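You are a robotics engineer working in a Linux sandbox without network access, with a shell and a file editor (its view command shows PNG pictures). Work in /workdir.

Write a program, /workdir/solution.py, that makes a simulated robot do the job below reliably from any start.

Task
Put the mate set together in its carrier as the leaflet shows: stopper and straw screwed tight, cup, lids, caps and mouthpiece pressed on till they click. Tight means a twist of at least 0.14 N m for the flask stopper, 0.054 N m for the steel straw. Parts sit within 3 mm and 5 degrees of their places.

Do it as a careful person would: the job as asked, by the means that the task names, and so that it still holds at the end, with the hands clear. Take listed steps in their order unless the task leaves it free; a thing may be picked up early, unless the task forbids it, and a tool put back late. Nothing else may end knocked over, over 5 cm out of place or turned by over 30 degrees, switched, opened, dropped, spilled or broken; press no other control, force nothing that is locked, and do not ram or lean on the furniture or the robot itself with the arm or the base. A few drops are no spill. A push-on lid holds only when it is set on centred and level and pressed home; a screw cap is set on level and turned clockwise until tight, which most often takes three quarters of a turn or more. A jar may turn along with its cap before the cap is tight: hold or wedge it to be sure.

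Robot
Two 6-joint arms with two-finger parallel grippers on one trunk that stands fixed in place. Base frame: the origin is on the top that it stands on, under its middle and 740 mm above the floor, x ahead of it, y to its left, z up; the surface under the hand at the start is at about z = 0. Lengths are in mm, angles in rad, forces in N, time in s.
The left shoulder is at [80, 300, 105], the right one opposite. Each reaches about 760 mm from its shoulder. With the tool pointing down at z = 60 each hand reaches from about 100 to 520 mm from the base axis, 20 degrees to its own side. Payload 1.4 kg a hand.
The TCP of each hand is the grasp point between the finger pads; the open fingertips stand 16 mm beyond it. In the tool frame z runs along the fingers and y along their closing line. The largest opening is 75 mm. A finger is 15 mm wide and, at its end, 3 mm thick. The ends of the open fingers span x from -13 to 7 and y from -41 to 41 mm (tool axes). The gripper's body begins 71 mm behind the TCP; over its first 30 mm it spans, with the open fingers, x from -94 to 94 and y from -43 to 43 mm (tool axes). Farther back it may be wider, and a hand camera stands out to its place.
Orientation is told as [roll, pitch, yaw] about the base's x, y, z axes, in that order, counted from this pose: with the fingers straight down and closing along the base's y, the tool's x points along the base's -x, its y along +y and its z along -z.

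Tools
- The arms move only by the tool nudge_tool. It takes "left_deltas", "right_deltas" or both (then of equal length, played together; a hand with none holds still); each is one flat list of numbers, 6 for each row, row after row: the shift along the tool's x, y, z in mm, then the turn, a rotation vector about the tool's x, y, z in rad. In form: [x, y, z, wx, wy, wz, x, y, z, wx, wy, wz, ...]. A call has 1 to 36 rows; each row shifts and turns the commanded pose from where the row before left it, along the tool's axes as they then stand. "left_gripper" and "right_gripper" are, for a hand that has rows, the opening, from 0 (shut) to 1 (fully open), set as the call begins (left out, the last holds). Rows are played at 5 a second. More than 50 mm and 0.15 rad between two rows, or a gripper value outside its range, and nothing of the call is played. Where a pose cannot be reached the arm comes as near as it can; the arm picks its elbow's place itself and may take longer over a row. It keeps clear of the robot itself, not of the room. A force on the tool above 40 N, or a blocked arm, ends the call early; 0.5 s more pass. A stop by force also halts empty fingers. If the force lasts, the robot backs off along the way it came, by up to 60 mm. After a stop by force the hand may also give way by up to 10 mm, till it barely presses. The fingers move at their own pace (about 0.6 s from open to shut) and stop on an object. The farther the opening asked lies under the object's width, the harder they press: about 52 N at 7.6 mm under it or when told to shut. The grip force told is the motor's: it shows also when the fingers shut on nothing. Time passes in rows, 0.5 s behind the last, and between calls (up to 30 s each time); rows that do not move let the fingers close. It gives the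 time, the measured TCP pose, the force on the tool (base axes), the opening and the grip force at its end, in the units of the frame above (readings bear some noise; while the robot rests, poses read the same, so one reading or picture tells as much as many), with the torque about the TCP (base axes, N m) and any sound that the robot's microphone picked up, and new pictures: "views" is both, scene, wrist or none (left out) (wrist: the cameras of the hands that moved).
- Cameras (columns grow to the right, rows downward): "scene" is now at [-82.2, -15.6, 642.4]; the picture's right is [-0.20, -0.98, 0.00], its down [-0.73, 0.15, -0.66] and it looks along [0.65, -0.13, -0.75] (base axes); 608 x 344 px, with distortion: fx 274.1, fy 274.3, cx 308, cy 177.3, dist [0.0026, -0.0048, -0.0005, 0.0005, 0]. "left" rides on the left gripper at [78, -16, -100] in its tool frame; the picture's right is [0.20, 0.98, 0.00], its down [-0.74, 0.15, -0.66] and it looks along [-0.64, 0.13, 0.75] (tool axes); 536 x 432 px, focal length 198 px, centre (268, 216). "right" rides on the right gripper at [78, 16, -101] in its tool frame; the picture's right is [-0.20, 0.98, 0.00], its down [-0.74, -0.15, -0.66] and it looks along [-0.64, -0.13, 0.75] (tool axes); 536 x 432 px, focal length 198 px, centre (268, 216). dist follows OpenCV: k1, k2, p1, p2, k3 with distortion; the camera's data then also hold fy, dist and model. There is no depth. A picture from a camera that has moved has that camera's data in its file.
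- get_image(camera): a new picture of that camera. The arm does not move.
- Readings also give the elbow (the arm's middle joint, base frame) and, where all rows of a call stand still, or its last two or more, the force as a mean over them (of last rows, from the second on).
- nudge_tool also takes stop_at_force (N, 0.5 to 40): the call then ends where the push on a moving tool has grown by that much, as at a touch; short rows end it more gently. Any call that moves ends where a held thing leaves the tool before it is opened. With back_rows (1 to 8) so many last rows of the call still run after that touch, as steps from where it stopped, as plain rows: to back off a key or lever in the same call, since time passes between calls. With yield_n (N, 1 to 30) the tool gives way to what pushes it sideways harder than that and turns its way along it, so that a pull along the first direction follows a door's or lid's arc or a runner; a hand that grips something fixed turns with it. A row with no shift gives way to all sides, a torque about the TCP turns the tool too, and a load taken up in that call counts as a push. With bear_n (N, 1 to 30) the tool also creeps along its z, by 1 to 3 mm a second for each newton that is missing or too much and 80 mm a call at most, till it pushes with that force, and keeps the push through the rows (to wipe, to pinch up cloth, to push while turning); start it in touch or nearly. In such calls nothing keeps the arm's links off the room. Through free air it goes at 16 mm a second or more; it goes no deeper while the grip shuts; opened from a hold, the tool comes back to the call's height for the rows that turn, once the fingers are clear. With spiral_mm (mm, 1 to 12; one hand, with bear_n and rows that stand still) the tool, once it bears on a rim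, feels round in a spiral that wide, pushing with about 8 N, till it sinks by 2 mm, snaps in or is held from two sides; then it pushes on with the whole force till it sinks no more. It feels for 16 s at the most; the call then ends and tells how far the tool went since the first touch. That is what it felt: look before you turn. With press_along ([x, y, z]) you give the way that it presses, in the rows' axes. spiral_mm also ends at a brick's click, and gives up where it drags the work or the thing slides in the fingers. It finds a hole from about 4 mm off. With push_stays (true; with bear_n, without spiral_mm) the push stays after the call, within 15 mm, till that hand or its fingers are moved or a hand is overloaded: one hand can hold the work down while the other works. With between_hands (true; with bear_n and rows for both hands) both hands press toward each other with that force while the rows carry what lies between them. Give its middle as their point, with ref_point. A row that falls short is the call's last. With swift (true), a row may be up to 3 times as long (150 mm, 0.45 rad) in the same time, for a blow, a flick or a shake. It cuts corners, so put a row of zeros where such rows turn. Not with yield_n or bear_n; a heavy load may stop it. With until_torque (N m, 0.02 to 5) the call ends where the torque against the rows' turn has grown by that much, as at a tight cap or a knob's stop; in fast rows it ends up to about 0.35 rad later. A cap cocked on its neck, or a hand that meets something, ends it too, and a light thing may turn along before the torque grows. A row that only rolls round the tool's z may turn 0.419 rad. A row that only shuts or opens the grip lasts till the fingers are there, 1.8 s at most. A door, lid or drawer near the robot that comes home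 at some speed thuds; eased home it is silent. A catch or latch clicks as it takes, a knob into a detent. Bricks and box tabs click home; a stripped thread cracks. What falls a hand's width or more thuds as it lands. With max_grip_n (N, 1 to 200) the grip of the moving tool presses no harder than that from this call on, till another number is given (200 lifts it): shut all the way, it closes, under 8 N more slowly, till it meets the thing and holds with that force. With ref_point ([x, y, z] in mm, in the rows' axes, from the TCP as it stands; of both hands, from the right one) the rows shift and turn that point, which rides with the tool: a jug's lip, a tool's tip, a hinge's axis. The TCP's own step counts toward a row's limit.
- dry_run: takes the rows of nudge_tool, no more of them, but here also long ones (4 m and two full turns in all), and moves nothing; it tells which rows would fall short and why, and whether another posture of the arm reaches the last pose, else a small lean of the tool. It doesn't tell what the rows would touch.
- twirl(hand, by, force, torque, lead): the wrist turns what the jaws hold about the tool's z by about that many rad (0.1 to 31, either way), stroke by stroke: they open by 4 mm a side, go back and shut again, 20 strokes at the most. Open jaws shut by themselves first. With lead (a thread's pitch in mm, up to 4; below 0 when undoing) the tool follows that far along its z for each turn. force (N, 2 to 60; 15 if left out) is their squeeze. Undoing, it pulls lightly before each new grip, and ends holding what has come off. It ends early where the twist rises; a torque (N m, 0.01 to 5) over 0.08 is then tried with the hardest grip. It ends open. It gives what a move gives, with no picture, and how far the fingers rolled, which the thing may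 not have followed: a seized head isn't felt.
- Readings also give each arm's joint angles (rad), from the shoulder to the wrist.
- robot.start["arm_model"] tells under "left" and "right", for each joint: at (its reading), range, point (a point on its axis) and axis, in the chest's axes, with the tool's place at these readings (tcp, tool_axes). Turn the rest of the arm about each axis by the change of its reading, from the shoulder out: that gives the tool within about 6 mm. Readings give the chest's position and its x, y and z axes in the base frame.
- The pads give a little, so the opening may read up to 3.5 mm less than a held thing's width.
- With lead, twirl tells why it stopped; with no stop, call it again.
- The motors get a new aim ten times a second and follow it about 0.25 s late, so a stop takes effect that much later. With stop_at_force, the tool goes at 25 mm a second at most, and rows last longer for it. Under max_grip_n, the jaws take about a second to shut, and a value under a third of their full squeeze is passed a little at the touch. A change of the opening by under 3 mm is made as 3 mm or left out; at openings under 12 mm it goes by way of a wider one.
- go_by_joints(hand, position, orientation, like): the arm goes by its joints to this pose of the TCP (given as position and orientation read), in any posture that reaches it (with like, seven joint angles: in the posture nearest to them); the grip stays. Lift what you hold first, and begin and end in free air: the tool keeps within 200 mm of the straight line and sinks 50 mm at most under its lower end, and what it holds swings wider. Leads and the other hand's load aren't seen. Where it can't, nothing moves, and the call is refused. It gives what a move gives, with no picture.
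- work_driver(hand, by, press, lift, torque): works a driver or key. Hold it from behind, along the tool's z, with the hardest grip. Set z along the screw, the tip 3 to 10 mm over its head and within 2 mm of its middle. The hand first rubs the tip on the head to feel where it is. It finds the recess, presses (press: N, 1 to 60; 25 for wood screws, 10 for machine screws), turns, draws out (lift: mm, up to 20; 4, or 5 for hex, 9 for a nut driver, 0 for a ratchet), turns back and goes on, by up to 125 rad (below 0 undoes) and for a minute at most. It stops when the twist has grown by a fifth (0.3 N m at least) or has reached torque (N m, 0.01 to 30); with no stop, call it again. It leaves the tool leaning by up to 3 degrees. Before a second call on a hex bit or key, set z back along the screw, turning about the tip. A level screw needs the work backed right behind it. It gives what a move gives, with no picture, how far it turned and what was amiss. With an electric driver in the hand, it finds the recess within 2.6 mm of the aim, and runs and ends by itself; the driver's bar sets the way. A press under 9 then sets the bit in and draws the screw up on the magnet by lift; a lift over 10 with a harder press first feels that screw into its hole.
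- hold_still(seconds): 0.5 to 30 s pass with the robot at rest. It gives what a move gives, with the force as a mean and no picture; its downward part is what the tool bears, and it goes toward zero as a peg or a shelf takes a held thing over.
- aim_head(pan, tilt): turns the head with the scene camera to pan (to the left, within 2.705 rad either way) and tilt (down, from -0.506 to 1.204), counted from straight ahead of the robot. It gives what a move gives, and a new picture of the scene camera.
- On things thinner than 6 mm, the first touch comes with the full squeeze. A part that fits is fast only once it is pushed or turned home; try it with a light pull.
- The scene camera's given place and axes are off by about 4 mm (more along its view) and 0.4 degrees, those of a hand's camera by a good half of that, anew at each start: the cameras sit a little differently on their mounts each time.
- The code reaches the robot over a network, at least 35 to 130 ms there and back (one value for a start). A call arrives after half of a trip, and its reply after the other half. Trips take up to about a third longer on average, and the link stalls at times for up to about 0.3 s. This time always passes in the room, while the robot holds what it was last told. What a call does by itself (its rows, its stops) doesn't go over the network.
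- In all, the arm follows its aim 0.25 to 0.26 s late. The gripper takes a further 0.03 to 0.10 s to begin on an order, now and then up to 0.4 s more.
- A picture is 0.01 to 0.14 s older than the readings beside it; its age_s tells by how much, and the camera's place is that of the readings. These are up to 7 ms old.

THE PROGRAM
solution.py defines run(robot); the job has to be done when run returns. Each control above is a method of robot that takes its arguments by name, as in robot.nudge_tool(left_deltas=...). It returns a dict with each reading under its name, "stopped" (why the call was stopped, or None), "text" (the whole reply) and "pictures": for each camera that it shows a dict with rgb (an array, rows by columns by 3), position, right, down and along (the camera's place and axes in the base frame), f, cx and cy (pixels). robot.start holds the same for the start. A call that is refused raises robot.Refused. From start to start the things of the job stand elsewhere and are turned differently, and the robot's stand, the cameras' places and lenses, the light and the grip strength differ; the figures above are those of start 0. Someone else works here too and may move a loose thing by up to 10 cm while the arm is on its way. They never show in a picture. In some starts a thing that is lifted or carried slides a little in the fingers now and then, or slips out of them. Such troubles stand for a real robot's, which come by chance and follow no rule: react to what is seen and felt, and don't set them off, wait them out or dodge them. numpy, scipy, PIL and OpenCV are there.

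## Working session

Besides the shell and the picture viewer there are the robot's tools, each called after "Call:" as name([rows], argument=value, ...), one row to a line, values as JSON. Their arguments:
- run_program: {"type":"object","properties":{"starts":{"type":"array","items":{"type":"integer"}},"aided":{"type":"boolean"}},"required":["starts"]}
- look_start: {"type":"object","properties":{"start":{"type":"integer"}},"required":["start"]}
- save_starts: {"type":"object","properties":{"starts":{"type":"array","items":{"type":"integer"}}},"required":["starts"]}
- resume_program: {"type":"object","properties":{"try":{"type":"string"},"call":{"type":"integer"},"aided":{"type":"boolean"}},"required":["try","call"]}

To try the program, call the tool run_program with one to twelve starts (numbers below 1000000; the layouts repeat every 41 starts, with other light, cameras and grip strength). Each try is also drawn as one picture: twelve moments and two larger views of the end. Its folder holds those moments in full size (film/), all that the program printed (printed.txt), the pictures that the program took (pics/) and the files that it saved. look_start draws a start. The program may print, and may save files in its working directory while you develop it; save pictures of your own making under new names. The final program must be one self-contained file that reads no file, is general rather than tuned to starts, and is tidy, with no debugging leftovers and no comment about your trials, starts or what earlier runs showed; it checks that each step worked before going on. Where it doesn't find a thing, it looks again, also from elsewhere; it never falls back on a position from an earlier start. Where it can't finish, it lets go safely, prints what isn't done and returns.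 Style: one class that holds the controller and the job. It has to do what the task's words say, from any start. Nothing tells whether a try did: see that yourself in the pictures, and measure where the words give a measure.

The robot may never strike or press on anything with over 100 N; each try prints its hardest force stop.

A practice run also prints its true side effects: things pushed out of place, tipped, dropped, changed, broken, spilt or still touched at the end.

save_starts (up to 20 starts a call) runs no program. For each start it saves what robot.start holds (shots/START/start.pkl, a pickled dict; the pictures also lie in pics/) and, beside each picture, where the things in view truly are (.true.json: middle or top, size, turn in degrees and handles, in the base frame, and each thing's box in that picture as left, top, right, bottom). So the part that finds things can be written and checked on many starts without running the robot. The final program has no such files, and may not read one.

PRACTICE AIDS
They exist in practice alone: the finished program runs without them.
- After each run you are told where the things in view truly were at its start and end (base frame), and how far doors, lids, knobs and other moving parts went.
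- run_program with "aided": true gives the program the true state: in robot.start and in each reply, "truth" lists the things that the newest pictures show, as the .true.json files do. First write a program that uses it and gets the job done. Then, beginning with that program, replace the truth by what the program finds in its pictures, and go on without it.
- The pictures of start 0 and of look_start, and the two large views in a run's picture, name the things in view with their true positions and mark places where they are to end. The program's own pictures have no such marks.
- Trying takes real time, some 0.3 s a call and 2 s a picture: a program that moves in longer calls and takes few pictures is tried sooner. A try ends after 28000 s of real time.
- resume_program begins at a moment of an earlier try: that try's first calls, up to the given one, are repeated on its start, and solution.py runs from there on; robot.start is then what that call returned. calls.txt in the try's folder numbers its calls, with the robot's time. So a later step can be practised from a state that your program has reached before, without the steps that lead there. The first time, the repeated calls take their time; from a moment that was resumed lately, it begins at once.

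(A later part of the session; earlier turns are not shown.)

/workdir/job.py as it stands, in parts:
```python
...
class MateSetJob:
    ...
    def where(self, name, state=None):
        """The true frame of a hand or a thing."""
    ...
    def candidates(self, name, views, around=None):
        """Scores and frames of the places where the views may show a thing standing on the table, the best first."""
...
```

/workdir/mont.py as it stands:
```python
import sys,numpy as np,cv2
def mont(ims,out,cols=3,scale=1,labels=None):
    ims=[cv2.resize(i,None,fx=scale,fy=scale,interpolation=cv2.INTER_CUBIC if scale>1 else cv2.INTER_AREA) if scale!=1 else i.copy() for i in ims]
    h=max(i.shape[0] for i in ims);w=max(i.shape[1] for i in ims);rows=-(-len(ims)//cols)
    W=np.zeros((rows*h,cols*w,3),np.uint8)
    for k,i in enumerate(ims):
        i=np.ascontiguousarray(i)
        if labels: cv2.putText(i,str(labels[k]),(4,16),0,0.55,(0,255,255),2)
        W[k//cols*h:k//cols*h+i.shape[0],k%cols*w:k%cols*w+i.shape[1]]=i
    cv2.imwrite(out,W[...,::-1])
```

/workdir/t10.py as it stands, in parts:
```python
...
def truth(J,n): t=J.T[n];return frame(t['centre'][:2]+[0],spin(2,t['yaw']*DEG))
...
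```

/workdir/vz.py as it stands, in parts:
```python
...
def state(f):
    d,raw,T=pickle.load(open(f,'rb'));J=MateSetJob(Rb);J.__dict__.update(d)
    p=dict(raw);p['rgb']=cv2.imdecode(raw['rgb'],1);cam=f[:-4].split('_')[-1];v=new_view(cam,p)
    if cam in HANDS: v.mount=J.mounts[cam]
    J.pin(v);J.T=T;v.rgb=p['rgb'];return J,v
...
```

```bash
cd /workdir && cat src/60_handling.py src/80_job.py
```

```text
    # ------------------------------------------------------------------------------------------------------ handling

    def look(self, *hands, views=None):
        """Updates the estimate from the hands' cameras; gives, for each thing, the best support that it found."""
        self.views, support = views or self.snap(*hands), {}
        for view in self.views:
            for name, fit in self.observe(view).items():
                support[name] = max(support.get(name, 0), fit.support)
        return support

    def grasp_frame(self, name, pose):
        """The tool frame, at the yaw and tilt of the pose, that grips a part."""
        return tool_frame(pinching(name, self.where(name), *pose[3:]))

    def reach(self, hand, name, pose):
        """Brings the open fingers down round a part."""
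        self.park(OTHER[hand])
        hover = self.raised(hand, pose, self.lift_of(name) + 3)
        self.travel(hand, hover, self.spread_for(name))
        clear = frame((SHAPES[name].height - PARTS[name].grip[0] + 12) * UP)
        for _ in range(2):
            if self.look(hand).get(name, 0) < SEEN:
                self.missed.add(name)
                raise Setback(f"the {name} is not where it was")
            if self.recheck(self.views):
                raise Setback("a thing was moved")
            self.settle(hand, clear @ self.grasp_frame(name, hover), within=1.2, tries=2)
        if not self.move(hand, frame(5 * UP) @ self.grasp_frame(name, pose), stride=8):
            raise Setback(f"the {hand} hand was stopped at the {name}")
        self.look(hand)
        self.settle(hand, self.grasp_frame(name, pose), PINCH * UP, within=0.7, tries=3)

    def grips(self, hand, name):
        return -6 < self.opening[hand] - PARTS[name].grip[1] < 2.5

    def pick(self, name, leg):
        """Grips a part and lifts it."""
        hand = leg.hand
        self.reach(hand, name, leg.pick)
        self.look(hand)
        self.set_fingers(hand, 0, max_grip_n=PARTS[name].squeeze)
        if not self.grips(hand, name):
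            self.missed.add(name)
            raise Setback(f"the fingers missed the {name}")
        parent, t = self.things[name].parent, self.where(name)
        depth = PARTS[name].depth if parent == PARTS[name].base else {"straw": 22.0, "mouthpiece": 8.0}.get(name, 0.0) * (parent == "holder")
        back = resting_place(parent, np.linalg.inv(self.where(parent)) @ t, depth)
        self.way_back = SimpleNamespace(hand=hand, place=leg.pick, goal=back)
        t[:3, 3] -= self.where(hand)[:3, 1] * to_local(self.where(hand), to_world(t, [0, 0, PARTS[name].grip[0]]))[1]
        self.put(name, t, [0.7, 0.7, 1, 0.012, 0.012, 0.05 * (name == "filter")], hand)
        self.move(hand, frame(self.lift_of(name) * UP) @ self.where(hand), stride=12)
        self.check_load(name, [hand])

    def check_load(self, name, cameras):
        """Makes sure that the first of these hands still has a part, and sees whether it has slid in the fingers."""
        def merit(slip):
            fits = [self.fit(view, name, self.slip_spread(name, slip)) for view in views]
            return np.mean([fit.support for fit in fits if fit] or [0]) - 0.03 * slip

        views = self.snap(*cameras)
        if not self.grips(cameras[0], name):
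            raise Setback(f"the {name} slipped out of the fingers")
        self.loosen(name, self.slip_spread(name, max((0.3, 3, 7), key=merit)))
        self.look(views=views)

    def seat_of(self, goal, height=0.0):
        return self.where(goal.base) @ goal.seat @ frame(height * UP)

    def place_of(self, name):
        """The frame of a part when it and all under it sit exactly in their places."""
        return self.place_of(PARTS[name].base) @ PARTS[name].seat if name in PARTS else self.where(name)

    def offset(self, name, goal):
        """A part's place in the frame of a seat, and its lean."""
        t = np.linalg.inv(self.seat_of(goal)) @ self.where(name)
        return t[:3, 3], np.arccos(min(t[2, 2], 1))

    def carrying_frame(self, name, leg, height):
        """The tool frame, at about the leg's yaw, that holds the part at this height over the leg's goal."""
        t, grip = self.seat_of(leg.goal, height), np.linalg.inv(self.where(name)) @ self.where(leg.hand)
        turn = wrapped(leg.place[3] - pose_of(t @ grip)[3])
        return t @ standing(0, 0, np.pi * round(turn / np.pi) if name == "filter" else turn) @ grip

    def watch(self, name, leg):
        """Brings the free hand's camera to see the mouth of a seat from the side; tells whether it can."""
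        hand, target = OTHER[leg.hand], self.seat_of(leg.goal, leg.goal.depth)[:3, 3]
        prisms = (self.obstacles() + self.arm_prisms(leg.hand, margin=30)
                  + self.arm_prisms(leg.hand, self.carrying_frame(name, leg, 0), WIDEST, 30))
        poses, lenses = self.viewpoints(hand, target, prisms, 130, 330, 0.2, 0.8)
        across = unit((self.where(leg.hand) @ MOUNTS[leg.hand])[:3, 3] - target)
        merits = -np.linalg.norm(lenses - target, axis=1) / 120 - np.abs(unit(lenses - target) @ across) ** 2
        solids = self.robot_solids(hand)
        marks = np.r_[target + (SHAPES[name].radius + 2) * CIRCLE, target + [[0, 0, 15], [0, 0, 30]]]
        best = np.argsort(-merits)[:25]
        shown = [1 - self.hidden(solids, lenses[k], marks, [name]).mean() for k in best]
        for k in best[np.argsort(-merits[best] - 3 * np.array(shown))][:3]:
            if self.passes(hand, poses[k]):
                self.travel(hand, poses[k], WIDEST)
                return True
        return False

    def line_up(self, name, leg, cameras):
        """Brings the held part to just above its goal, centred and level."""
        hand, depth = leg.hand, leg.goal.depth
        entry = self.entry_of(name, leg.goal) - 8
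        for height in [entry] + [depth + 3.5] * 4:
            foot = to_local(self.where(hand), self.where(name)[:3, 3])
            self.settle(hand, self.carrying_frame(name, leg, height), foot, 0.45 if depth else 2)
            self.check_load(name, cameras)
            place, lean = self.offset(name, leg.goal)
            if np.linalg.norm(place[:2]) < (0.55 if depth else 3) and lean < 1.2 * DEG and height < depth + 8:
                break

    def lower(self, name, leg):
        """Lowers the held part till it rests on something, and bears on it lightly."""
        hand, goal = leg.hand, leg.goal
        start, end = self.offset(name, goal)[0][2], goal.rest - (2 if goal.depth else 12)
        for height in np.linspace(start, end, int((start - end) / 6) + 2)[1:]:
            self.move(hand, self.carrying_frame(name, leg, height), stride=2.5)
            if not self.grips(hand, name):
                raise Setback(f"the {name} slipped out of the fingers")
            if self.offset(name, goal)[0][2] > height + 4.5:
                break
        self.move(hand, self.carrying_frame(name, leg, self.offset(name, goal)[0][2]), push=3, stride=4)

    def deliver(self, name, leg):
        """Carries the held part to its goal and lowers it till it rests there; gives the cameras that see it."""
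        hand, goal, cameras = leg.hand, leg.goal, [leg.hand]
        self.park(OTHER[hand])
        self.travel(hand, pose_of(self.carrying_frame(name, leg, self.entry_of(name, goal))))
        for attempt in range(4):
            if goal.depth and self.watch(name, leg):
                cameras = [hand, OTHER[hand]]
            self.loosen_stack(goal.base)
            self.check_load(name, cameras)
            if self.recheck(self.views):
                raise Setback("a thing was moved")
            if name == "filter" and attempt:
                self.orient(name, self.views)
            if self.room(hand, self.carrying_frame(name, leg, 8), PARTS[name].grip[1], self.obstacles(without=[goal.base])) < 0:
                raise Setback(f"no room for the hand with the {name}")
            self.line_up(name, leg, cameras)
            self.lower(name, leg)
            if not goal.depth:
                return cameras
            self.loosen_stack(goal.base)
            self.check_load(name, cameras)
            if self.offset(name, goal)[0][2] < goal.rest + min(0.6 * (goal.depth - goal.rest), 5):
                return cameras
            self.move(hand, self.carrying_frame(name, leg, self.entry_of(name, goal)), stride=8)
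        raise Setback(f"the {name} does not go into its place")

    def let_go(self, hand, name, base, t=None):
        """Opens the fingers round a part, which from then on moves with the base, and draws the hand up."""
        self.lag[hand] = np.zeros(6)
        self.move(hand, self.where(hand))
        self.put(name, self.where(name) if t is None else t, [0.8, 0.8, 1.5, 0.02, 0.02, 0.05 * (name == "filter")], base)
        self.loosen_stack(base)
        self.set_fingers(hand, self.spread_for(name))
        self.rise(hand, self.lift_of(name))

    def set_down(self, name, leg):
        """Stands the held part at a goal where it stays loose."""
        cameras = self.deliver(name, leg)
        self.let_go(leg.hand, name, leg.goal.base)
        self.look(*cameras)

    def press(self, name, leg):
        """Presses the held part home, harder and harder till it clicks."""
        hand, goal = leg.hand, leg.goal
        self.sounds.clear()
        for attempt in range(3):
            cameras = self.deliver(name, leg)
            for push in np.linspace(6, FIRMEST, 11):
                height = max(self.offset(name, goal)[0][2] - 1.5, 0)
                if "snap" in self.sounds or not self.move(hand, self.carrying_frame(name, leg, height), push=push, stride=6):
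                    break
            self.move(hand, self.carrying_frame(name, leg, 0), stride=8)
            if "snap" in self.sounds:
                self.fastened.add(name)
                self.let_go(hand, name, goal.base, self.seat_of(goal))
                self.look(*cameras)
                return
            self.move(hand, self.carrying_frame(name, leg, self.entry_of(name, goal)), stride=8)
        raise Setback(f"the {name} does not click")

    def straighten(self, name):
        """Grips a seated part that leans with the parts under it, and stands them upright."""
        options = [(merits.max(), hand, poses.reshape(-1, 5)[np.argmax(merits)])
                   for hand in HANDS for poses, merits in [self.grasp_merits(hand, name, self.where(name), True)]]
        _, hand, pose = max(options, key=lambda option: option[0])
        self.reach(hand, name, pose)
        self.set_fingers(hand, 0, max_grip_n=PARTS[name].squeeze)
        self.move(hand, tool_frame(pinching(name, self.place_of(name), *pose[3:])), stride=2, rest=3)
        self.set_fingers(hand, self.spread_for(name))
        self.rise(hand, self.lift_of(name))
        t = self.where("filter")
        self.put("filter", frame(t[:3, 3], spin(2, heading(t))), [0.7, 0.7, 0.3, 0.02, 0.02, 0.05], "carrier")
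        self.look(hand)

    def stroke(self, hand, axis, start, turn, push, **options):
        """Turns the tool clockwise from the frame start about the z axis of a frame, pushing down; gives its last frame."""
        share = np.linspace(0, 1, int(abs(turn) / 0.11) + 3)[1:]
        aims = axis @ frame(np.zeros((len(share), 3)), spin(2, -turn * share)) @ np.linalg.inv(axis) @ start
        if self.command(hand, self.command_for(hand, aims, push), **options):
            return aims[-1]
        if "until_torque" not in options:
            raise Setback(f"the {hand} hand was stopped in a turn")
        return self.where(hand)

    def swing(self, hand, name, pose, **options):
        """Swings the open fingers round a part to the yaw of the pose."""
        turn = wrapped(pose_of(self.where(hand))[3] - pose[3])
        return self.stroke(hand, self.where(name), self.grasp_frame(name, pose + [0, 0, 0, turn, 0]), turn, 0, **options)

    def start_thread(self, name, leg):
        """Sets the held part into its thread and turns it as far as the hand can."""
        hand = leg.hand
        cameras = self.deliver(name, leg)
        axis, start = self.seat_of(leg.goal), self.carrying_frame(name, leg, leg.goal.rest)
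        turns = np.arange(1, 13) * 0.1
        arc = axis @ frame(np.zeros((len(turns), 3)), spin(2, -turns)) @ np.linalg.inv(axis) @ start
        prisms = self.obstacles(hand, without=[leg.goal.base])
        free = np.minimum(*(self.room(hand, frame(z * UP) @ arc, self.spread_for(name), prisms) for z in (0, self.lift_of(name)))) > 3
        turn = 0.1 * np.cumprod(free).sum()
        if turn:
            self.move(hand, self.stroke(hand, axis, start, turn, 3))
        self.fastened.add(name)
        self.let_go(hand, name, leg.goal.base)
        self.look(*cameras)

    def hold(self, hand, name, pose):
        """Grips a thing from the side, at the height, yaw and tilt of the pose."""
        self.travel(hand, pose_of(tool_frame(pose) @ frame(-55 * UP)), WIDEST)
        self.look(hand)
        t = self.where(name)
        t = tool_frame(np.r_[to_world(t, [0, 0, pose[2] - t[2, 3]]), pose[3:]])
        self.settle(hand, t @ frame(-50 * UP), within=1.0, tries=2)
        self.move(hand, t, stride=10)
        self.set_fingers(hand, 0, max_grip_n=45)
        return t

    def screw(self, name):
        """Turns a part that stands in its thread till it is tight, the flask held by the other hand where that can reach."""
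        part, prisms = PARTS[name], self.obstacles(without=[name, PARTS[name].base])
        sweeps = [self.sweep(hand, name, prisms) for hand in HANDS]
        sweeps += [sweep for hand in HANDS if part.base == "flask" for sweep in self.held_sweeps(hand, name)]
        sweep = max(sweeps, key=lambda sweep: sweep.merit)
        if not sweep.turn:
            raise Setback(f"no room to turn the {name}")
        hand = sweep.hand
        self.reach(hand, name, sweep.entry)
        holding = None if sweep.hold is None else self.hold(OTHER[hand], part.base, sweep.hold)
        try:
            self.tighten(name, sweep, wedged=part.base == "flask" and holding is None)
        finally:
            if holding is not None:
                self.set_fingers(OTHER[hand], WIDEST)
                self.move(OTHER[hand], holding @ frame(-55 * UP), stride=12)
        self.swing(hand, name, sweep.entry)
        self.rise(hand, self.lift_of(name))
        self.loosen_stack(name)
        self.look(hand)

    def tighten(self, name, sweep, wedged):
        """Turns a part stroke by stroke till the twist has twice been well over what it must be.

        A wedged base is pressed onto its floor, so that it does not turn along before the part is tight.
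        """
        part, hand, twists = PARTS[name], sweep.hand, []
        self.swing(hand, name, sweep.start, opening=part.grip[1] + 10)
        self.swing(hand, name, sweep.start - [0, 0, 0, sweep.turn, 0], rest=4)
        idle = self.reading[hand + "_wrist_torque"][2]
        for count in range(int(35 / sweep.turn)):
            self.swing(hand, name, sweep.start)
            if count % 3 == 2:
                self.loosen(name, [0, 0, 1, 0, 0, 0])
                self.look(hand)
            axis, left = self.seat_of(part), self.offset(name, part)[0][2]
            start = tool_frame(pinching(name, axis @ frame(left * UP), *sweep.start[3:]))
            self.move(hand, start, opening=0, max_grip_n=part.squeeze, rest=5)
            if not self.grips(hand, name):
                raise Setback(f"the fingers missed the {name}")
            end = self.stroke(hand, axis, start, sweep.turn, 3 + wedged * (21 if left < 2 else 5), rest=4, until_torque=2.2 * part.twist)
            twist = 2 * part.twist if self.reading["stopped"] else self.reading[hand + "_wrist_torque"][2] - idle
            twists.append(twist * (left < 2))
            self.move(hand, end, stride=10)
            self.set_fingers(hand, part.grip[1] + 10)
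            self.things[name].local[2, 3] -= np.clip(left, 0, part.pitch * sweep.turn / (2 * np.pi))
            if len(twists) > 1 and min(twists[-2:]) > 1.4 * part.twist:
                return
        if np.mean(twists[-4:]) < part.twist:
            raise Setback(f"the {name} does not get tight")

    # ------------------------------------------------------------------------------------------------------- the job

    def sits(self, name):
        """Whether a part is seen to be on its base, at its seat."""
        if name not in self.things or name in self.missed or self.things[name].parent != PARTS[name].base:
            return False
        place, lean = self.offset(name, PARTS[name])
        return np.linalg.norm(place) < 2.8 and lean < 4 * DEG

    def assemble(self, name):
        """Brings a part to its seat, makes it fast and checks that it sits there."""
        part = PARTS[name]
        for _ in range(4):
            self.find(name)
            if name in self.fastened or self.sits(name):
                break
            if name == "filter":
                self.orient(name, self.look_around(to_world(self.where(name), 22 * UP), 60, 120, 220, 0.35, 0.9))
            leg = self.plan(name)
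            self.pick(name, leg)
            {"loose": self.set_down, "push": self.press, "screw": self.start_thread}[part.fit if leg.goal is part else "loose"](name, leg)
            if leg.goal is part:
                break
        if part.fit == "screw":
            self.screw(name)
        if not self.sits(name):
            raise Setback(f"the {name} does not sit in its place")
        for _ in range(2):
            if name == "mouthpiece" and np.linalg.norm((self.where(name) - self.place_of(name))[:2, 3]) > 3:
                self.straighten(name)
        self.left.remove(name)

    def attempt(self, action, *arguments):
        """Tells whether an action went through, and notes why if it did not."""
        try:
            action(*arguments)
            return True
        except (Setback, self.robot.Refused) as setback:
            self.reason = setback
            return False

    def unload(self, hand):
        """Puts the part that a hand holds back where it came from, or else somewhere on the table."""
        name = self.held(hand)
        for leg in [self.way_back] * 2 + self.ways_down(hand, name)[:3]:
            if not self.grips(hand, name) or self.attempt(self.set_down, name, leg):
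                break
            self.move(hand, frame(30 * UP) @ self.where(hand), stride=10)
        if self.held(hand):
            if self.grips(hand, name):
                self.move(hand, frame(-self.where(name)[2, 3] * UP) @ self.where(hand), stride=8, stop_at_force=8)
            self.put(name, standing(*self.where(name)[:2, 3]), [8, 8, 0.05, 0, 0, 0])
            self.missed.add(name)

    def recover(self):
        """Empties the hands safely and takes them up."""
        for hand in sorted(HANDS, key=lambda hand: self.held(hand) is not None):
            if self.held(hand):
                self.unload(hand)
            if self.reading[hand + "_gripper_force"] > 3:
                self.set_fingers(hand, min(self.opening[hand] + 16, WIDEST))
            self.rise(hand, np.clip(270 - self.where(hand)[2, 3], 5, 70))

    def run(self):
        """Does the steps in their order; a part that fails is tried again after the others of its step."""
        for _ in range(3):
            if self.attempt(self.survey):
                break
        for step in STEPS:
            for name in [name for _ in range(2) for name in step for _ in range(3)]:
                if name in self.left and not self.attempt(self.assemble, name):
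                    self.attempt(self.recover)
            if set(step) & set(self.left) - self.fastened:
                break
        report = f"Not done: {', '.join(self.left)} ({self.reason})." if self.left else "The mate set is put together."
        for hand in HANDS:
            self.attempt(self.park, hand)
        print(report)


def run(robot):
    MateSetJob(robot).run()
```

```bash
cd /workdir && cat dv.py ed.py t6.py t7.py t10.py t11.py lg.sh; cat lay.py
```

```text
"""dev harness: logging, checkpoints, truth comparison"""
import os,resource,traceback,builtins
from devjob import *
from replay import draw
def log(*a):
    with open('log.txt','a') as f: print(*a,file=f)
class Tap:
    def __init__(s,robot): s._r=robot;s.start=robot.start;s.Refused=robot.Refused;s.n=0;s.truth={};s.note(robot.start);s.wait=0
    def note(s,r):
        for t in r.get('truth',[]):
            if t['name'] in TRUE: s.truth[TRUE[t['name']]]=t
    def __getattr__(s,name):
        def f(**k):
            t0=time.time();r=getattr(s._r,name)(**k);s.wait+=time.time()-t0;s.n+=1;s.note(r);s.last=r
            with open('replies.txt','a') as f: print(s.n,name,{a:(b if not a.endswith('deltas') else len(b)//6) for a,b in k.items()},'|',' ; '.join('%s %s'%(a,b) for a,b in r.items() if a not in('text','pictures','truth') and not a.startswith(('chest','head','left joints','right joints'))),file=f)
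            x={a:b for a,b in r.items() if not a.startswith(('left_','right_','chest','head','left joints','right joints')) and a not in('t','text','pictures','truth','stops so far') and b}
            if x: log('   ',s.n,'!!',r['stopped'] or x)
            return r
        return f
SKIP=('robot','views','reading','t0','F','rng')
class Dev(MateSetJob):
    shots=0;quiet=False
    def __init__(s,robot):
        super().__init__(Tap(robot));s.t0=time.time()
    def save(s,tag):
        pickle.dump(({k:v for k,v in s.__dict__.items() if k not in SKIP},s.robot.n,s.robot.truth),open('ck_%d.pkl'%s.robot.n,'wb'));log('CK',tag,'call',s.robot.n,'%.0fs wait %.0f cpu %.0f t %.0f rss %d'%(time.time()-s.t0,s.robot.wait,time.process_time(),s.reading['t'],resource.getrusage(0).ru_maxrss/1000))
    def load(s,path):
        d,s.robot.n,T=pickle.load(open(path,'rb'));s.__dict__.update(d);s.robot.truth={**T,**s.robot.truth};s.take_reading(s.robot.start)
    def view_from(s,camera,picture):
        v=super().view_from(camera,picture);v.raw={k:(cv2.imencode('.png',x)[1] if k=='rgb' else x) for k,x in picture.items()};return v
    def orient(s,name,views):
        y=heading(s.where(name))/DEG;r=super().orient(name,views);log('   ',s.robot.n,'orient %d views %.0f -> %.0f'%(len(views),y,heading(s.where(name))/DEG),s.yaws(name))
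    def lower(s,name,leg):
        super().lower(name,leg);s.tell(name,'lowered '+s.force(leg.hand))
    def observe(s,view,names=None):
        pickle.dump(({k:v for k,v in s.__dict__.items() if k not in SKIP},view.raw,s.robot.truth),open('s%04d_%s.pkl'%(s.robot.n,view.camera),'wb'))
        F=super().observe(view,names);s.shots+=1;s.F=F
        im=np.ascontiguousarray(draw(view,[f for f in F.values()],1));cv2.imwrite('o%04d_%s.jpg'%(s.robot.n,view.camera),im[...,::-1],[1,90])
        with open('fits.txt','a') as f: print(s.robot.n,view.camera,' '.join('%s:%d/%.2f/%.1f'%(n,f.count,f.support,f.surprise)+'!'*int(not f.good) for n,f in F.items()),file=f)
        return F
    def settle(s,h,t,point=(0,0,0),within=0.6,tries=4):
        n=s.robot.n;m=super().settle(h,t,point,within,tries)
        log('   ',s.robot.n,'settle',s.robot.n-n,'calls miss %.2f'%m,'lag',(s.lag[h]*1e3).round(0))
        return m
    def yaws(s,*names): return ' '.join('%s yaw %.0f z %.0f tilt %s xy %s'%(n,t['yaw'],t['foot_top_z'][0],t['tilt'],t['centre'][:2]) for n in names if n in s.robot.truth for t in [s.robot.truth[n]])
    def true_off(s,name):
        T=s.robot.truth;b=PARTS[name].base
        if name in T and b in T:
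            tb=frame(T[b]['centre'][:2]+[T[b]['foot_top_z'][0]],spin(2,T[b]['yaw']*DEG))@PARTS[name].seat
            return 'true %s dz %.1f tilt %s'%((np.array(T[name]['centre'][:2])-tb[:2,3]).round(0),T[name]['foot_top_z'][0]-tb[2,3],T[name]['tilt'])
        return ''
    def tell(s,name,tag=''):
        p,l=s.offset(name,PARTS[name])
        log('   ',s.robot.n,name,tag,'off',p.round(1),'lean %.1f'%(l/DEG),s.true_off(name))
    def force(s,h): r=s.reading;return 'F%s T%s op %.1f g %.0f'%(np.array(r[h+'_ft_force']).round(0),np.array(r[h+'_wrist_torque']),r[h+'_opening'],r[h+'_gripper_force'])
    def errors(s):
        T=s.robot.truth
        return ' '.join('%s:%.0f'%(n,np.linalg.norm(s.where(n)[:2,3]-T[n]['centre'][:2])) if n in s.things else n+':NONE' for n in T if n not in s.things or np.linalg.norm(s.where(n)[:2,3]-T[n]['centre'][:2])>6)
    def survey(s):
        super().survey();log('survey',s.errors());s.save('survey')
    def assemble(s,name):
        log(s.robot.n,'ASSEMBLE',name)
        try: super().assemble(name)
        except Setback as e:
            log(s.robot.n,'SETBACK',name,':',e,'|',s.errors(),'| missed',s.missed);raise
        s.tell(name,'DONE');s.save(name)
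    def plan(s,name):
        t0=time.process_time();leg=super().plan(name);log('   ',s.robot.n,'plan',leg.hand,'merit %.1f'%leg.merit,leg.pick,leg.place,leg.goal.base,'%.1fs'%(time.process_time()-t0));return leg
    def pick(s,name,leg):
        super().pick(name,leg);log('   ',s.robot.n,'picked',s.force(leg.hand),s.yaws(name),'pinch',to_local(s.where(name),to_world(s.where(leg.hand),PINCH*UP)).round(1))
    def line_up(s,name,leg,cameras):
        super().line_up(name,leg,cameras);s.tell(name,'lined up %d cams'%len(cameras))
    def deliver(s,name,leg):
        r=super().deliver(name,leg);s.tell(name,'delivered');return r
    def stand(s,name,t):
        if name in s.things: log('   ',s.robot.n,'relocated',name,'by %.0f'%np.linalg.norm((s.where(name)-t)[:2,3]),s.yaws(name),t[:2,3])
        super().stand(name,t)
    def stroke(s,hand,axis,start,turn,push,**o):
        r=super().stroke(hand,axis,start,turn,push,**o)
        if not s.quiet: log('   ',s.robot.n,'stroke %.1f push %.0f'%(turn,push),s.force(hand),'z %.1f'%s.where(hand)[2,3])
        return r
    def slip_spread(s,name,slip):
        s.slip=slip;return super().slip_spread(name,slip)
    def check_load(s,name,cameras):
        g=np.linalg.inv(s.where(cameras[0]))@s.where(name)
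        try: super().check_load(name,cameras)
        except Setback: log('   ',s.robot.n,'LOST',name,s.yaws(name));raise
        d=np.linalg.inv(s.where(cameras[0])@g)@s.where(name);T=s.robot.truth.get(name);t=s.where(name)
        c=to_world(t,[0,0,SHAPES[name].height/2]);e=np.r_[c[:2]-T['centre'][:2],c[2]-np.mean(T['foot_top_z'])]
        lean=np.arccos(min(1,t[2,2]))/DEG
        if s.slip>1 or np.linalg.norm(d[:3,3])>2 or abs(T['tilt']-lean)>2.5: log('   ',s.robot.n,'SLIP?',name,s.slip,'moved',d[:3,3].round(1),'turn %.1f'%(np.linalg.norm(rotation_vector(d[:3,:3]))/DEG),'err',e.round(1),'lean %.1f true %s'%(lean,T['tilt']))
    def straighten(s,name):
        log('   ',s.robot.n,'STRAIGHTEN',(s.where(name)-s.place_of(name))[:2,3].round(1),s.yaws('straw'));super().straighten(name);log('   ',s.robot.n,'straightened',(s.where(name)-s.place_of(name))[:2,3].round(1),s.yaws('straw'))
    def attempt(s,action,*a):
        r=super().attempt(action,*a)
        if not r and action.__name__!='assemble': log(s.robot.n,'FAILED',action.__name__,s.reason)
        return r
    def swing(s,*a,**k):
        s.quiet=True
        try: return super().swing(*a,**k)
        finally: s.quiet=False
    def recover(s):
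        super().recover();s.save('recover')
def go(robot,ck=None,f=None):
    J=Dev(robot)
    if ck: J.load(ck);J.survey=lambda:None
    try: (f or Dev.run)(J)
    except Exception: log(traceback.format_exc());print(traceback.format_exc()[-600:])
    log('END',J.errors(),'| left',J.left,'|',' '.join('%s t%s'%(n,t['tilt']) for n,t in J.robot.truth.items() if t['tilt']>1));J.save('end')
def sub(f,a,b,n=1):
    import glob
    f=glob.glob('/workdir/src/%s*'%f)[0];s=open(f).read();assert s.count(a)>=1,(f,a);assert n==0 or s.count(a)==n,(f,a,s.count(a));open(f,'w').write(s.replace(a,b))
def method(f,name,new):
    """replaces a whole method"""
    import glob,re
    f=glob.glob('/workdir/src/%s*'%f)[0];s=open(f).read()
    m=re.search(r'^    def %s\(.*?(?=^    def |^    # ---|^def |\Z)'%name,s,re.S|re.M);assert m,name
    old=m.group(0);tail=old[len(old.rstrip('\n')):]
    open(f,'w').write(s[:m.start()]+(new.strip('\n')+tail if new.strip() else '')+s[m.end():])
from lay import *
for s in map(int,sys.argv[1:]):
    if s==24: continue
    class Rb: start=pickle.load(open(f'shots/{s}/start.pkl','rb'));Refused=Exception
    J=MateSetJob(Rb);T=all_truth(s);o=[];t0=time.time()
    for n,t in T.items():
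        if n not in STORED: J.put(n,t,[1]*6)
    if 'holder' in T:
        for n in STORED: J.put(n,T['holder']@STORED[n],[1]*6,'holder')
    for n,p in PARTS.items():
        w=''
        if n in J.things:
          for k in range(3):
            try: leg=J.plan(n)
            except Setback: w+='FAIL';break
            w+='%s%.0f/%.0f'%(leg.hand[0].upper(),leg.pick[4]*10,leg.merit)
            if leg.goal is p: break
            w+='>';J.put(n,leg.goal.seat,[1]*6)
        J.put(n,J.where(p.base)@p.seat@frame(p.rest*(p.fit=='screw')*UP),[1]*6,p.base)
        if p.fit=='screw':
            prisms=J.obstacles(without=[n,p.base]);S=[J.sweep(h,n,prisms) for h in HANDS]+[x for h in HANDS if p.base=='flask' for x in J.held_sweeps(h,n)]
            b=max(S,key=lambda x:x.merit);w+='(%s%.1f%s)'%(b.hand[0],b.turn,'h' if b.hold is not None else '' if n=='straw' else 'WEDGE')
        o.append(n[:1]+n.split()[-1][:2]+':'+w)
    print(s,' '.join(o),'%.0fs'%(time.time()-t0),flush=True)
from lay import *
def setup(s,upto):
    class Rb: start=pickle.load(open(f'shots/{s}/start.pkl','rb'));Refused=Exception
    J=MateSetJob(Rb);T=all_truth(s)
    for n,t in T.items():
        if n not in STORED: J.put(n,t,[1]*6)
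    for n in STORED: J.put(n,T['holder']@STORED[n],[1]*6,'holder')
    for n,p in PARTS.items():
        if n==upto: break
        J.put(n,J.where(p.base)@p.seat,[1]*6,p.base)
    return J
if __name__=='__main__':
  for s,n in((5,'steel cup'),(5,'yellow cap'),(12,'steel cup'),(12,'yellow cap'),(19,'steel cup'),(23,'yellow lid'),(34,'steel cup'),(34,'yellow cap'),(36,'yerba tin'),(36,'flask')):
    J=setup(s,n);p=PARTS[n];end=J.where(p.base)@p.seat
    print(s,n,'from',J.where(n)[:2,3].round(),'to',end[:3,3].round(),'carrier yaw %.0f'%(heading(J.where('carrier'))/DEG),'leaflet',J.where('leaflet')[:2,3] if 'leaflet' in J.things else None)
    for h in HANDS:
        a=J.grasp_merits(h,n,J.where(n))[1].max(1);b=J.grasp_merits(h,n,end,True)[1].max(1)
        print('   ',h,'pick',''.join('%x'%max(v,0) if v>-50 else '.' for v in a.round().astype(int)),'place',''.join('%x'%max(v,0) if v>-50 else '.' for v in b.round().astype(int)))
"""detection test on the survey views of runs: t10.py name RUN..."""
from vz import *
def survey(run):
    d=glob.glob('/workdir/runs/%s'%run)[0];n=min(int(f.split('_')[-1][:-4]) for f in glob.glob(d+'/ck_*.pkl'))
    J=ck(run,n);V=[state(f)[1] for f in files(run+'[/]'*0,1,n)];return J,V
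def truth(J,n): t=J.T[n];return frame(t['centre'][:2]+[0],spin(2,t['yaw']*DEG))
if __name__=='__main__':
  name=sys.argv[1]
  for run in sys.argv[2:]:
    J,V=survey(run);J.things.pop(name,None);T=truth(J,name);t0=time.time()
    c=J.candidates(name,V)
    for v in V: v.free=J.unexplained(v,name)
    votes=[(round(float(s),2),int(np.linalg.norm((t-T)[:2,3]))) for s,t in J.likely_places(name,V,None,40)]
    k=[i for i,x in enumerate(votes) if x[1]<12]
    print(run,len(V),T[:2,3],' '.join('%.2f/%.0f'%(s,np.linalg.norm((t-T)[:2,3])) for s,t in c),'| vote rank',k[:1],[votes[i] for i in k[:1]],'top',votes[0],'| true edge %.2f'%J.best_shift(name,V,T,1.0,.9)[0],'%.1fs'%(time.time()-t0),flush=True)
"""coverage of the survey views"""
from t10 import *
def cover(J,V,G,z=40):
    C=np.zeros(len(G))
    for v in V:
        p=np.c_[G,np.full(len(G),z)];c=to_local(v.lens,p);ok=in_picture(v,c)&~J.hidden(v.robot,v.lens[:3,3],p,list(J.things))
        res=np.linalg.norm(c,axis=1)/v.focal[0];dip=np.arcsin((v.lens[2,3]-z)/np.linalg.norm(c,axis=1))
        C+=ok*((res<3.3)&(dip>.55))
    return C
xs,ys=np.arange(650,99,-50),np.arange(700,-701,-50);G=np.array([[x,y] for x in xs for y in ys],float)
if __name__=='__main__':
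    J,V=survey(sys.argv[1]);print([v.camera for v in V])
    for r in cover(J,V,G).reshape(len(xs),-1).astype(int): print(''.join('%2d'%x for x in r))
#!/bin/bash
# lg.sh RUN [from] [to]
grep -v -e settle -e "{'stops so far': [0-9]*}" /workdir/runs/$1/log.txt | awk -v a=${2:-0} -v b=${3:-99999} '{n=($1=="CK")?last:$1+0; if($1!="CK" && n>0) last=n; if(last>=a && last<=b) print}' | sed 's/^ *//' | cut -c1-${W:-170}
from devjob import *
def all_truth(s):
    T={}
    for c in ('scene','left','right'): T.update(truth_frames(json.load(open(f'/workdir/shots/{s}/pics/000_{c}.true.json'))['things']))
    return T
if __name__=='__main__':
  for s in range(41):
    T=all_truth(s);c=T['carrier'];o=[]
    for x in(-124.8,146.5):
        p=to_world(c,[x,0,0]);o.append('(%4.0f %4.0f) L%3.0f R%3.0f'%(*p[:2],*[np.linalg.norm((p-arm_base(h))[:2]) for h in HANDS]))
    p=T['holder'][:3,3] if 'holder' in T else np.zeros(3)
    print(s,'flask',o[0],'slot',o[1],'holder (%4.0f %4.0f) L%3.0f R%3.0f'%(*p[:2],*[np.linalg.norm((p-arm_base(h))[:2]) for h in HANDS]),16-len(T))
  print('min..max tilt for r,z');R=np.arange(100,800,50);print('    ',' '.join('%9d'%r for r in R))
  for z in(20,60,100,140,170,200,230,260,300):
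    o=[]
    for r in R:
        tl=np.arange(-.6,1.6,.02);P=np.tile([60+r,299.9,z,0,0.],(len(tl),1));P[:,4]=tl;q=joint_angles('left',tool_frame(P));ok=(np.minimum(q-JOINT_LOW,JOINT_HIGH-q).min(1)>.06)
        o.append('%4.1f,%4.1f'%(tl[ok][0],tl[ok][-1]) if ok.any() else '    -    ')
    print('%4d'%z,' '.join(o))
```

```bash
cd /workdir && cat vz.py; grep -h -E 'orient' runs/025_start*/log.txt; ls runs/025_start1 | head -30; du -sh runs; df -h /workdir | tail -1
```

```text
"""vz.py RUN a b name [cols] [half]: crops round a thing, with the state's outline before the fit, and the truth"""
import sys,glob
from dv import *
from mont import mont
class Rb: start=pickle.load(open('/workdir/shots/0/start.pkl','rb'));Refused=Exception
def state(f):
    d,raw,T=pickle.load(open(f,'rb'));J=MateSetJob(Rb);J.__dict__.update(d)
    p=dict(raw);p['rgb']=cv2.imdecode(raw['rgb'],1);cam=f[:-4].split('_')[-1];v=new_view(cam,p)
    if cam in HANDS: v.mount=J.mounts[cam]
    J.pin(v);J.T=T;v.rgb=p['rgb'];return J,v
def files(run,a,b):
    d=sorted(glob.glob('/workdir/runs/%s*'%run))[0]
    return [f for f in sorted(glob.glob(d+'/s[0-9]*.pkl')) if a<=int(f.split('/')[-1][1:5])<=b]
def ck(run,n):
    J=MateSetJob(Rb);d,_,J.T=pickle.load(open(sorted(glob.glob('/workdir/runs/%s*/ck_%d.pkl'%(run,n)))[0],'rb'));J.__dict__.update(d);return J
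if __name__=='__main__':
    name=sys.argv[4];cols=int(sys.argv[5]) if len(sys.argv)>5 else 5;h=int(sys.argv[6]) if len(sys.argv)>6 else 50;ims=[];L=[]
    for f in files(sys.argv[1],int(sys.argv[2]),int(sys.argv[3])):
        J,v=state(f)
        if name not in J.things: continue
        c=to_local(v.lens,to_world(J.where(name),[[0,0,SHAPES[name].height/2]]))
        if not in_picture(v,c)[0]: continue
        c=pixels(v,c)[0];k=150/h;M=np.array([[k,0,150-k*c[0]],[0,k,150-k*c[1]]]);im=cv2.warpAffine(v.rgb,M,(300,300),flags=cv2.INTER_CUBIC)
        F=J.fit(v,name)
        if F:
            for p,a in zip(F.trace.at,F.agreeing): cv2.circle(im,tuple((M@[*p,1]).round().astype(int).tolist()),1,(0,255,0) if a>.5 else (255,0,0),-1)
        if v.camera in HANDS: im=im[::-1,::-1].copy()
        ims.append(im);L.append(f.split('/')[-1][2:-4]+(' %.2f'%F.support if F else '')+(' t%d'%J.T[name]['tilt'] if name in J.T else ''))
    mont(ims,'v/a.png',cols,1,L)
    183 orient 4 views 73 -> 73 filter yaw 78 z 0 tilt 0 xy [515.0, -51.0]
    228 orient 4 views 4 -> 4 filter yaw 5 z 0 tilt 0 xy [228.0, 88.0]
    160 orient 1 views 122 -> 86 filter yaw 121 z 0 tilt 0 xy [214.0, -436.0]
    168 orient 1 views 86 -> 86 filter yaw 121 z 0 tilt 0 xy [214.0, -436.0]
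    246 orient 2 views 0 -> 45 filter yaw 121 z 0 tilt 0 xy [214.0, -436.0]
    249 orient 0 views 45 -> 45 filter yaw 121 z 0 tilt 0 xy [214.0, -436.0]
    263 orient 2 views 120 -> 120 filter yaw 121 z 0 tilt 0 xy [214.0, -436.0]
    254 orient 3 views 120 -> 66 filter yaw -117 z 0 tilt 0 xy [523.0, 55.0]
    288 orient 3 views 66 -> 66 filter yaw -117 z 0 tilt 0 xy [523.0, 55.0]
    419 orient 4 views 64 -> 64 filter yaw -117 z 0 tilt 0 xy [523.0, 55.0]
    165 orient 3 views 6 -> 6 filter yaw -174 z 0 tilt 0 xy [461.0, -186.0]
    157 orient 3 views -14 -> -14 filter yaw 167 z 0 tilt 0 xy [264.0, -374.0]
    245 orient 3 views 24 -> 24 filter yaw -156 z 0 tilt 0 xy [263.0, -274.0]
calls.txt
ck_131.pkl
ck_172.pkl
ck_25.pkl
ck_267.pkl
ck_305.pkl
ck_410.pkl
ck_544.pkl
ck_584.pkl
ck_623.pkl
ck_686.pkl
ck_725.pkl
ck_768.pkl
ck_78.pkl
ck_823.pkl
ck_825.pkl
film
film.png
fits.txt
log.txt
o0000_left.jpg
o0000_right.jpg
o0007_scene.jpg
o0009_left.jpg
o0011_left.jpg
o0013_left.jpg
o0015_left.jpg
o0018_right.jpg
o0020_right.jpg
o0022_right.jpg
3.1G	runs
/dev/vda        252G  4.8G   77G   6% /
```

```bash
cd /workdir && cat > t12.py <<'E'
"""score of the filter in close views"""
from t10 import *
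for run,n,k in (('025_start1',183,4),('025_start10',228,4),('025_start2',160,1),('025_start2',246,2),('025_start2',263,2),('025_start3',254,3),('025_start3',419,4),('025_start8',165,3),('025_start9',157,3),('025_start9',245,3)):
    d=[x for x in sorted(glob.glob('runs/025*')) if x.endswith(run)][0]
    F=[f for f in sorted(glob.glob(d+'/s[0-9]*.pkl')) if int(f.split('/')[-1][1:5])<=n and 'scene' not in f][-k:]
    S=[state(f) for f in F];J=S[-1][0];V=[s[1] for s in S];T=truth(J,'filter');e=J.where('filter')[:2,3];J.things.pop('filter')
    o=[]
    for W in [V]+[[v] for v in V]:
        c=J.candidates('filter',W,np.r_[e,150]);o.append(' '.join('%.2f/%.0f'%(s,np.linalg.norm((t-T)[:2,3])) for s,t in c[:2]))
    print(run,n,'est err %.0f'%np.linalg.norm(e-T[:2,3]),' | '.join(o))
E
python t12.py
```

```text
025_start1 183 est err 2 0.97/2 0.92/2 | 0.81/2 0.80/2 | 1.03/6 0.99/6 | 1.04/4 0.99/4 | 0.38/146 0.38/146
025_start10 228 est err 561  |  |  |  | Traceback (most recent call last):
  File "/workdir/t12.py", line 6, in <module>
    S=[state(f) for f in F];J=S[-1][0];V=[s[1] for s in S];T=truth(J,'filter');e=J.where('filter')[:2,3];J.things.pop('filter')
                                                                                 ~~~~~~~^^^^^^^^^^
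  File "/workdir/job.py", line 752, in where
    thing = self.things[name]
            ~~~~~~~~~~~^^^^^^
KeyError: 'filter'
```

```bash
cd /workdir && sed -i "s/('025_start10',228,4),('025_start2',160,1),('025_start2',246,2),//" t12.py && python t12.py
```

```text
025_start1 183 est err 2 0.97/2 0.92/2 | 0.81/2 0.80/2 | 1.03/6 0.99/6 | 1.04/4 0.99/4 | 0.38/146 0.38/146
025_start2 263 est err 632 0.16/504 0.16/482 | 0.19/740 0.18/740 | 0.29/518 0.27/527
025_start3 254 est err 2 0.37/140 0.37/141 | 0.67/135 0.66/135 | 0.21/138 0.21/140 | 0.20/150 0.15/147Traceback (most recent call last):
  File "/workdir/t12.py", line 9, in <module>
    c=J.candidates('filter',W,np.r_[e,150]);o.append(' '.join('%.2f/%.0f'%(s,np.linalg.norm((t-T)[:2,3])) for s,t in c[:2]))
  File "/workdir/job.py", line 1216, in candidates
    rough = [(vote, *self.best_shift(name, views, t @ standing(0, 0, yaw), pitch, 1.5))
                     ~~~~~~~~~~~~~~~^^^^^^^^^^^^^^^^^^^^^^^^^^^^^^^^^^^^^^^^^^^^^^^^^^
  File "/workdir/job.py", line 1198, in best_shift
    samples = self.visible_samples(view, name, seen_at, t, self.family(name))
  File "/workdir/job.py", line 1069, in visible_samples
    shown[shown] = ~self.hidden(view.robot, to_world(t, eye), to_world(t, points[shown]), without or [name])
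                    ~~~~~~~~~~~^^^^^^^^^^^^^^^^^^^^^^^^^^^^^^^^^^^^^^^^^^^^^^^^^^^^^^^^^^^^^^^^^^^^^^^^^^^^^
  File "/workdir/job.py", line 1055, in hidden
    form, t = SHAPES[name], self.where(name)
                            ~~~~~~~~~~^^^^^^
  File "/workdir/job.py", line 753, in where
    return self.where(thing.parent, state) @ thing.local @ displaced(self.unknowns(name, state))
           ~~~~~~~~~~^^^^^^^^^^^^^^^^^^^^^
  File "/workdir/job.py", line 752, in where
    thing = self.things[name]
            ~~~~~~~~~~~^^^^^^
KeyError: 'filter'
```

```bash
cd /workdir && python vz.py 025_start3/ 240 254 filter 4 60; ./lg.sh 025_start3 225 300
```

```text
238 SLIP? mate cup 3 moved [ 0.  -0.1 -3.8] turn 1.9 err [1.7 0.4 0.4] lean 1.7 true 2
243 mate cup lined up 1 cams off [ 0.4  0.2 26.1] lean 0.2 true [-0. -0.] dz 25.0 tilt 1
249 mate cup lowered F[-0. -1.  3.] T[0.02 0.07 0.01] op 54.1 g 24 off [-0.1 -0.7  1.4] lean 0.1 true [-0. -0.] dz 0.0 tilt 1
250 mate cup delivered off [ 0.7 -0.1  0.9] lean 0.1 true [-0. -0.] dz 0.0 tilt 1
254 mate cup DONE off [ 0.4 -0.6  1.5] lean 0.7 true [-0. -0.] dz 0.0 tilt 0
CK mate cup call 254 524s wait 434 cpu 59 t 545 rss 305
254 ASSEMBLE straw
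255 plan right merit 12.5 [ 358.61 -216.99   92.96    0.27    0.4 ] [ 170.92 -143.08  143.45    1.36    0.4 ] filter 0.1s
270 picked F[-1. -1. -2.] T[-0.02 -0.02  0.03] op 13.9 g 30 straw yaw -67 z 77 tilt 0 xy [359.0, -217.0] pinch [-0.1  0.1 73.5]
283 straw lined up 2 cams off [ 0.1  0.3 11.2] lean 0.1 true [-1.  0.] dz 10.8 tilt 1
286 straw lowered F[0. 0. 3.] T[-0.02  0.03 -0.02] op 13.9 g 30 off [0.2 0.9 2.9] lean 0.2 true [-1.  0.] dz 2.8 tilt 1
287 straw delivered off [0.  0.1 3. ] lean 0.7 true [-1.  0.] dz 2.8 tilt 1
288 stroke 1.0 push 3 F[ 1. -1.  4.] T[0.02 0.02 0.05] op 13.9 g 30 z 145.4Traceback (most recent call last):
  File "/workdir/vz.py", line 29, in <module>
    mont(ims,'v/a.png',cols,1,L)
    ~~~~^^^^^^^^^^^^^^^^^^^^^^^^
  File "/workdir/mont.py", line 4, in mont
    h=max(i.shape[0] for i in ims);w=max(i.shape[1] for i in ims);rows=-(-len(ims)//cols)
ValueError: max() iterable argument is empty
```

View /workdir/v/a.png

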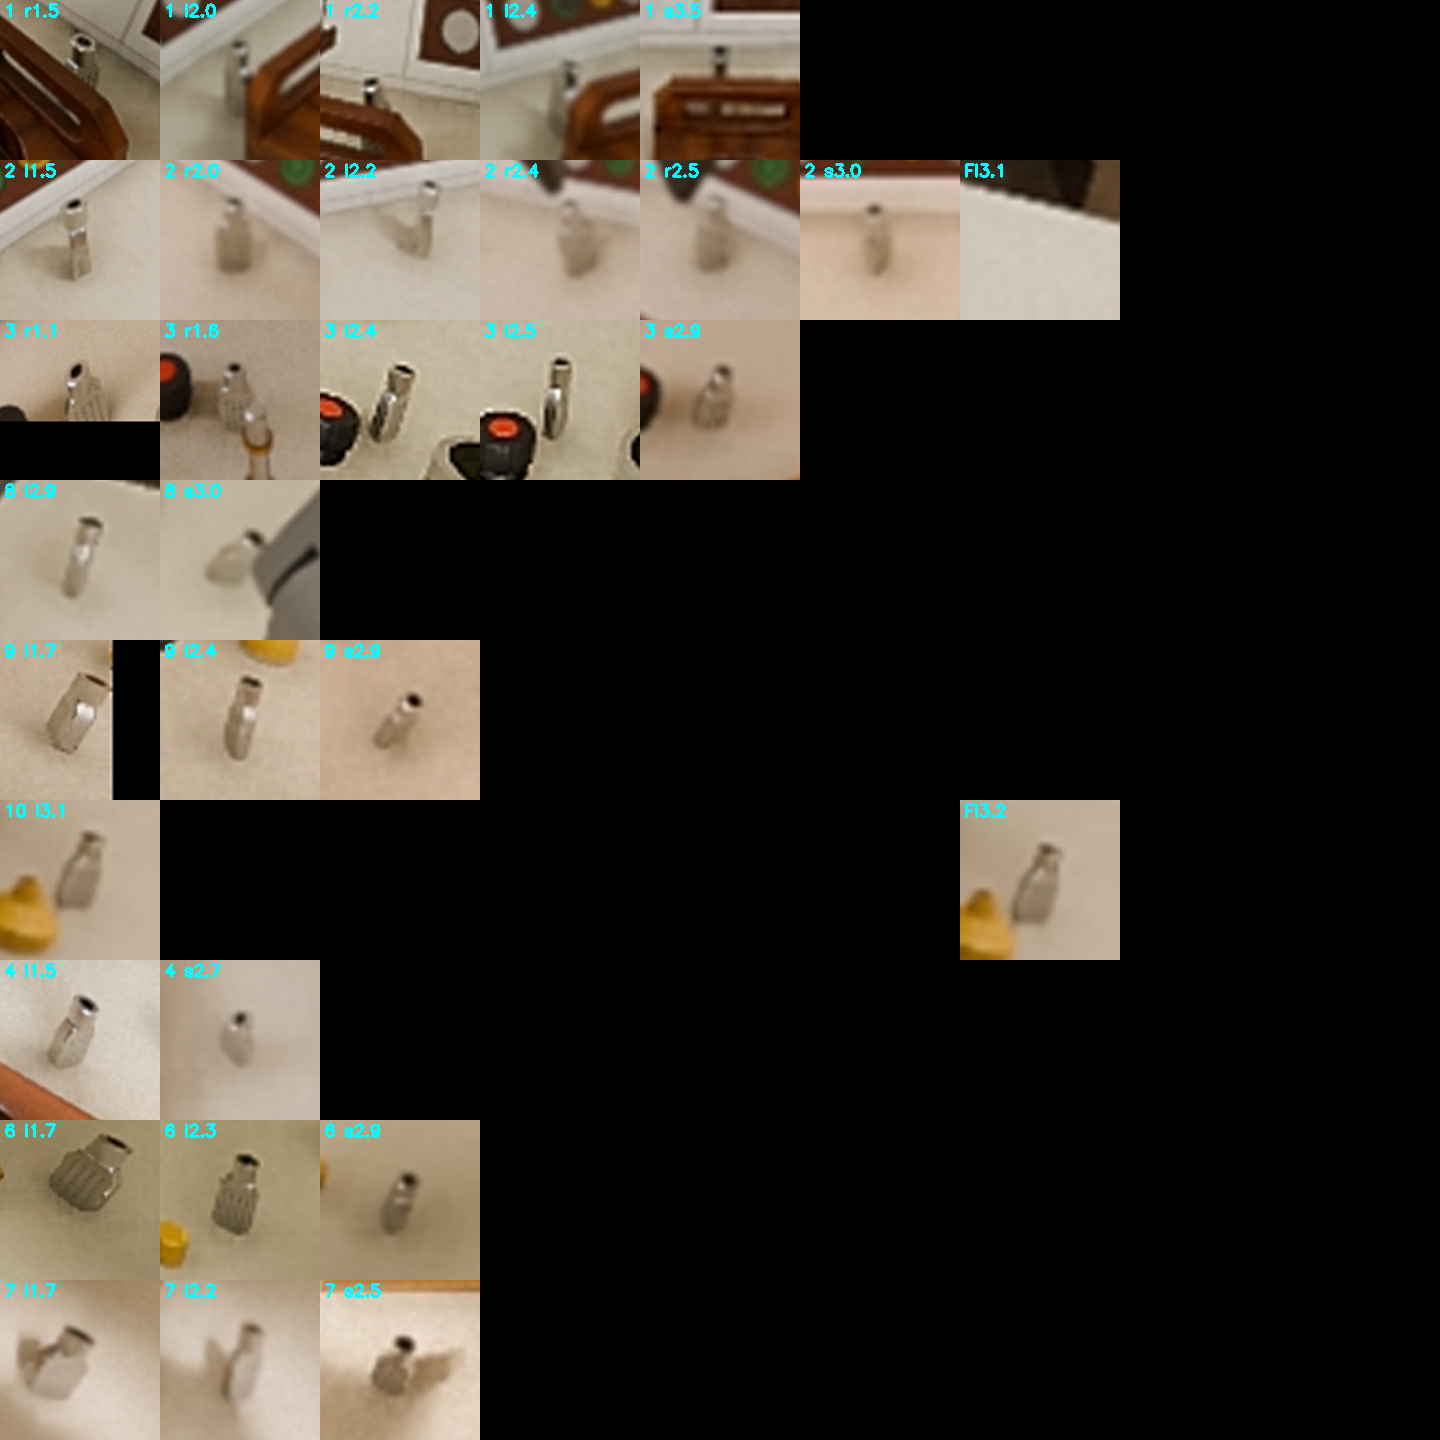

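```bash
cd /workdir && python - <<'E'
s=open('t12.py').read()
import re
s=re.sub(r"for run,n,k in .*:\n", "for run,n,k in (('025_start1',183,4),('025_start1',228,4),('025_start10',160,1),('025_start10',246,2),('025_start2',254,3),('025_start2',288,3),('025_start2',419,4),('025_start3',165,3),('025_start8',157,3),('025_start9',245,3)):\n",s)
open('t12.py','w').write(s)
E
python t12.py
```

```text
025_start1 183 est err 2 0.97/2 0.92/2 | 0.81/2 0.80/2 | 1.03/6 0.99/6 | 1.04/4 0.99/4 | 0.38/146 0.38/146
025_start1 228 est err 2 1.00/0 0.97/0 | 1.09/0 1.07/0 | 1.00/1 0.98/1 | 1.02/0 0.98/0 | 1.12/11 1.10/12
025_start10 160 est err 647 0.63/660 0.63/660 | 0.63/660 0.63/660
025_start10 246 est err 561 0.44/493 0.41/496 | 0.45/638 0.45/637 | 0.35/644 0.31/643
025_start2 254 est err 632 0.24/759 0.21/752 | 0.45/760 0.45/759 | 0.25/750 0.23/750 | 0.19/740 0.18/740
025_start2 288 est err 632 0.24/626 0.23/625 | 0.24/734 0.21/733 | 0.16/740 0.16/739 | 0.45/625 0.45/629
025_start2 419 est err 3 1.09/2 0.97/2 | 1.08/2 1.02/2 | 0.97/2 0.87/2 | 0.35/1 0.34/39 | 0.21/36 0.21/47
025_start3 165 est err 3 0.80/2 0.68/2 | 0.71/3 0.65/2 | 0.62/143 0.62/144 | 0.94/6 0.85/5
025_start8 157 est err 2 1.19/2 1.19/1 | 1.09/1 1.06/1 | 0.55/122 0.55/127 | 1.06/2 1.05/2
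025_start9 245 est err 1 1.16/1 1.13/1 | 0.88/2 0.87/2 | 0.94/1 0.91/1 | 1.03/1 1.02/1
```

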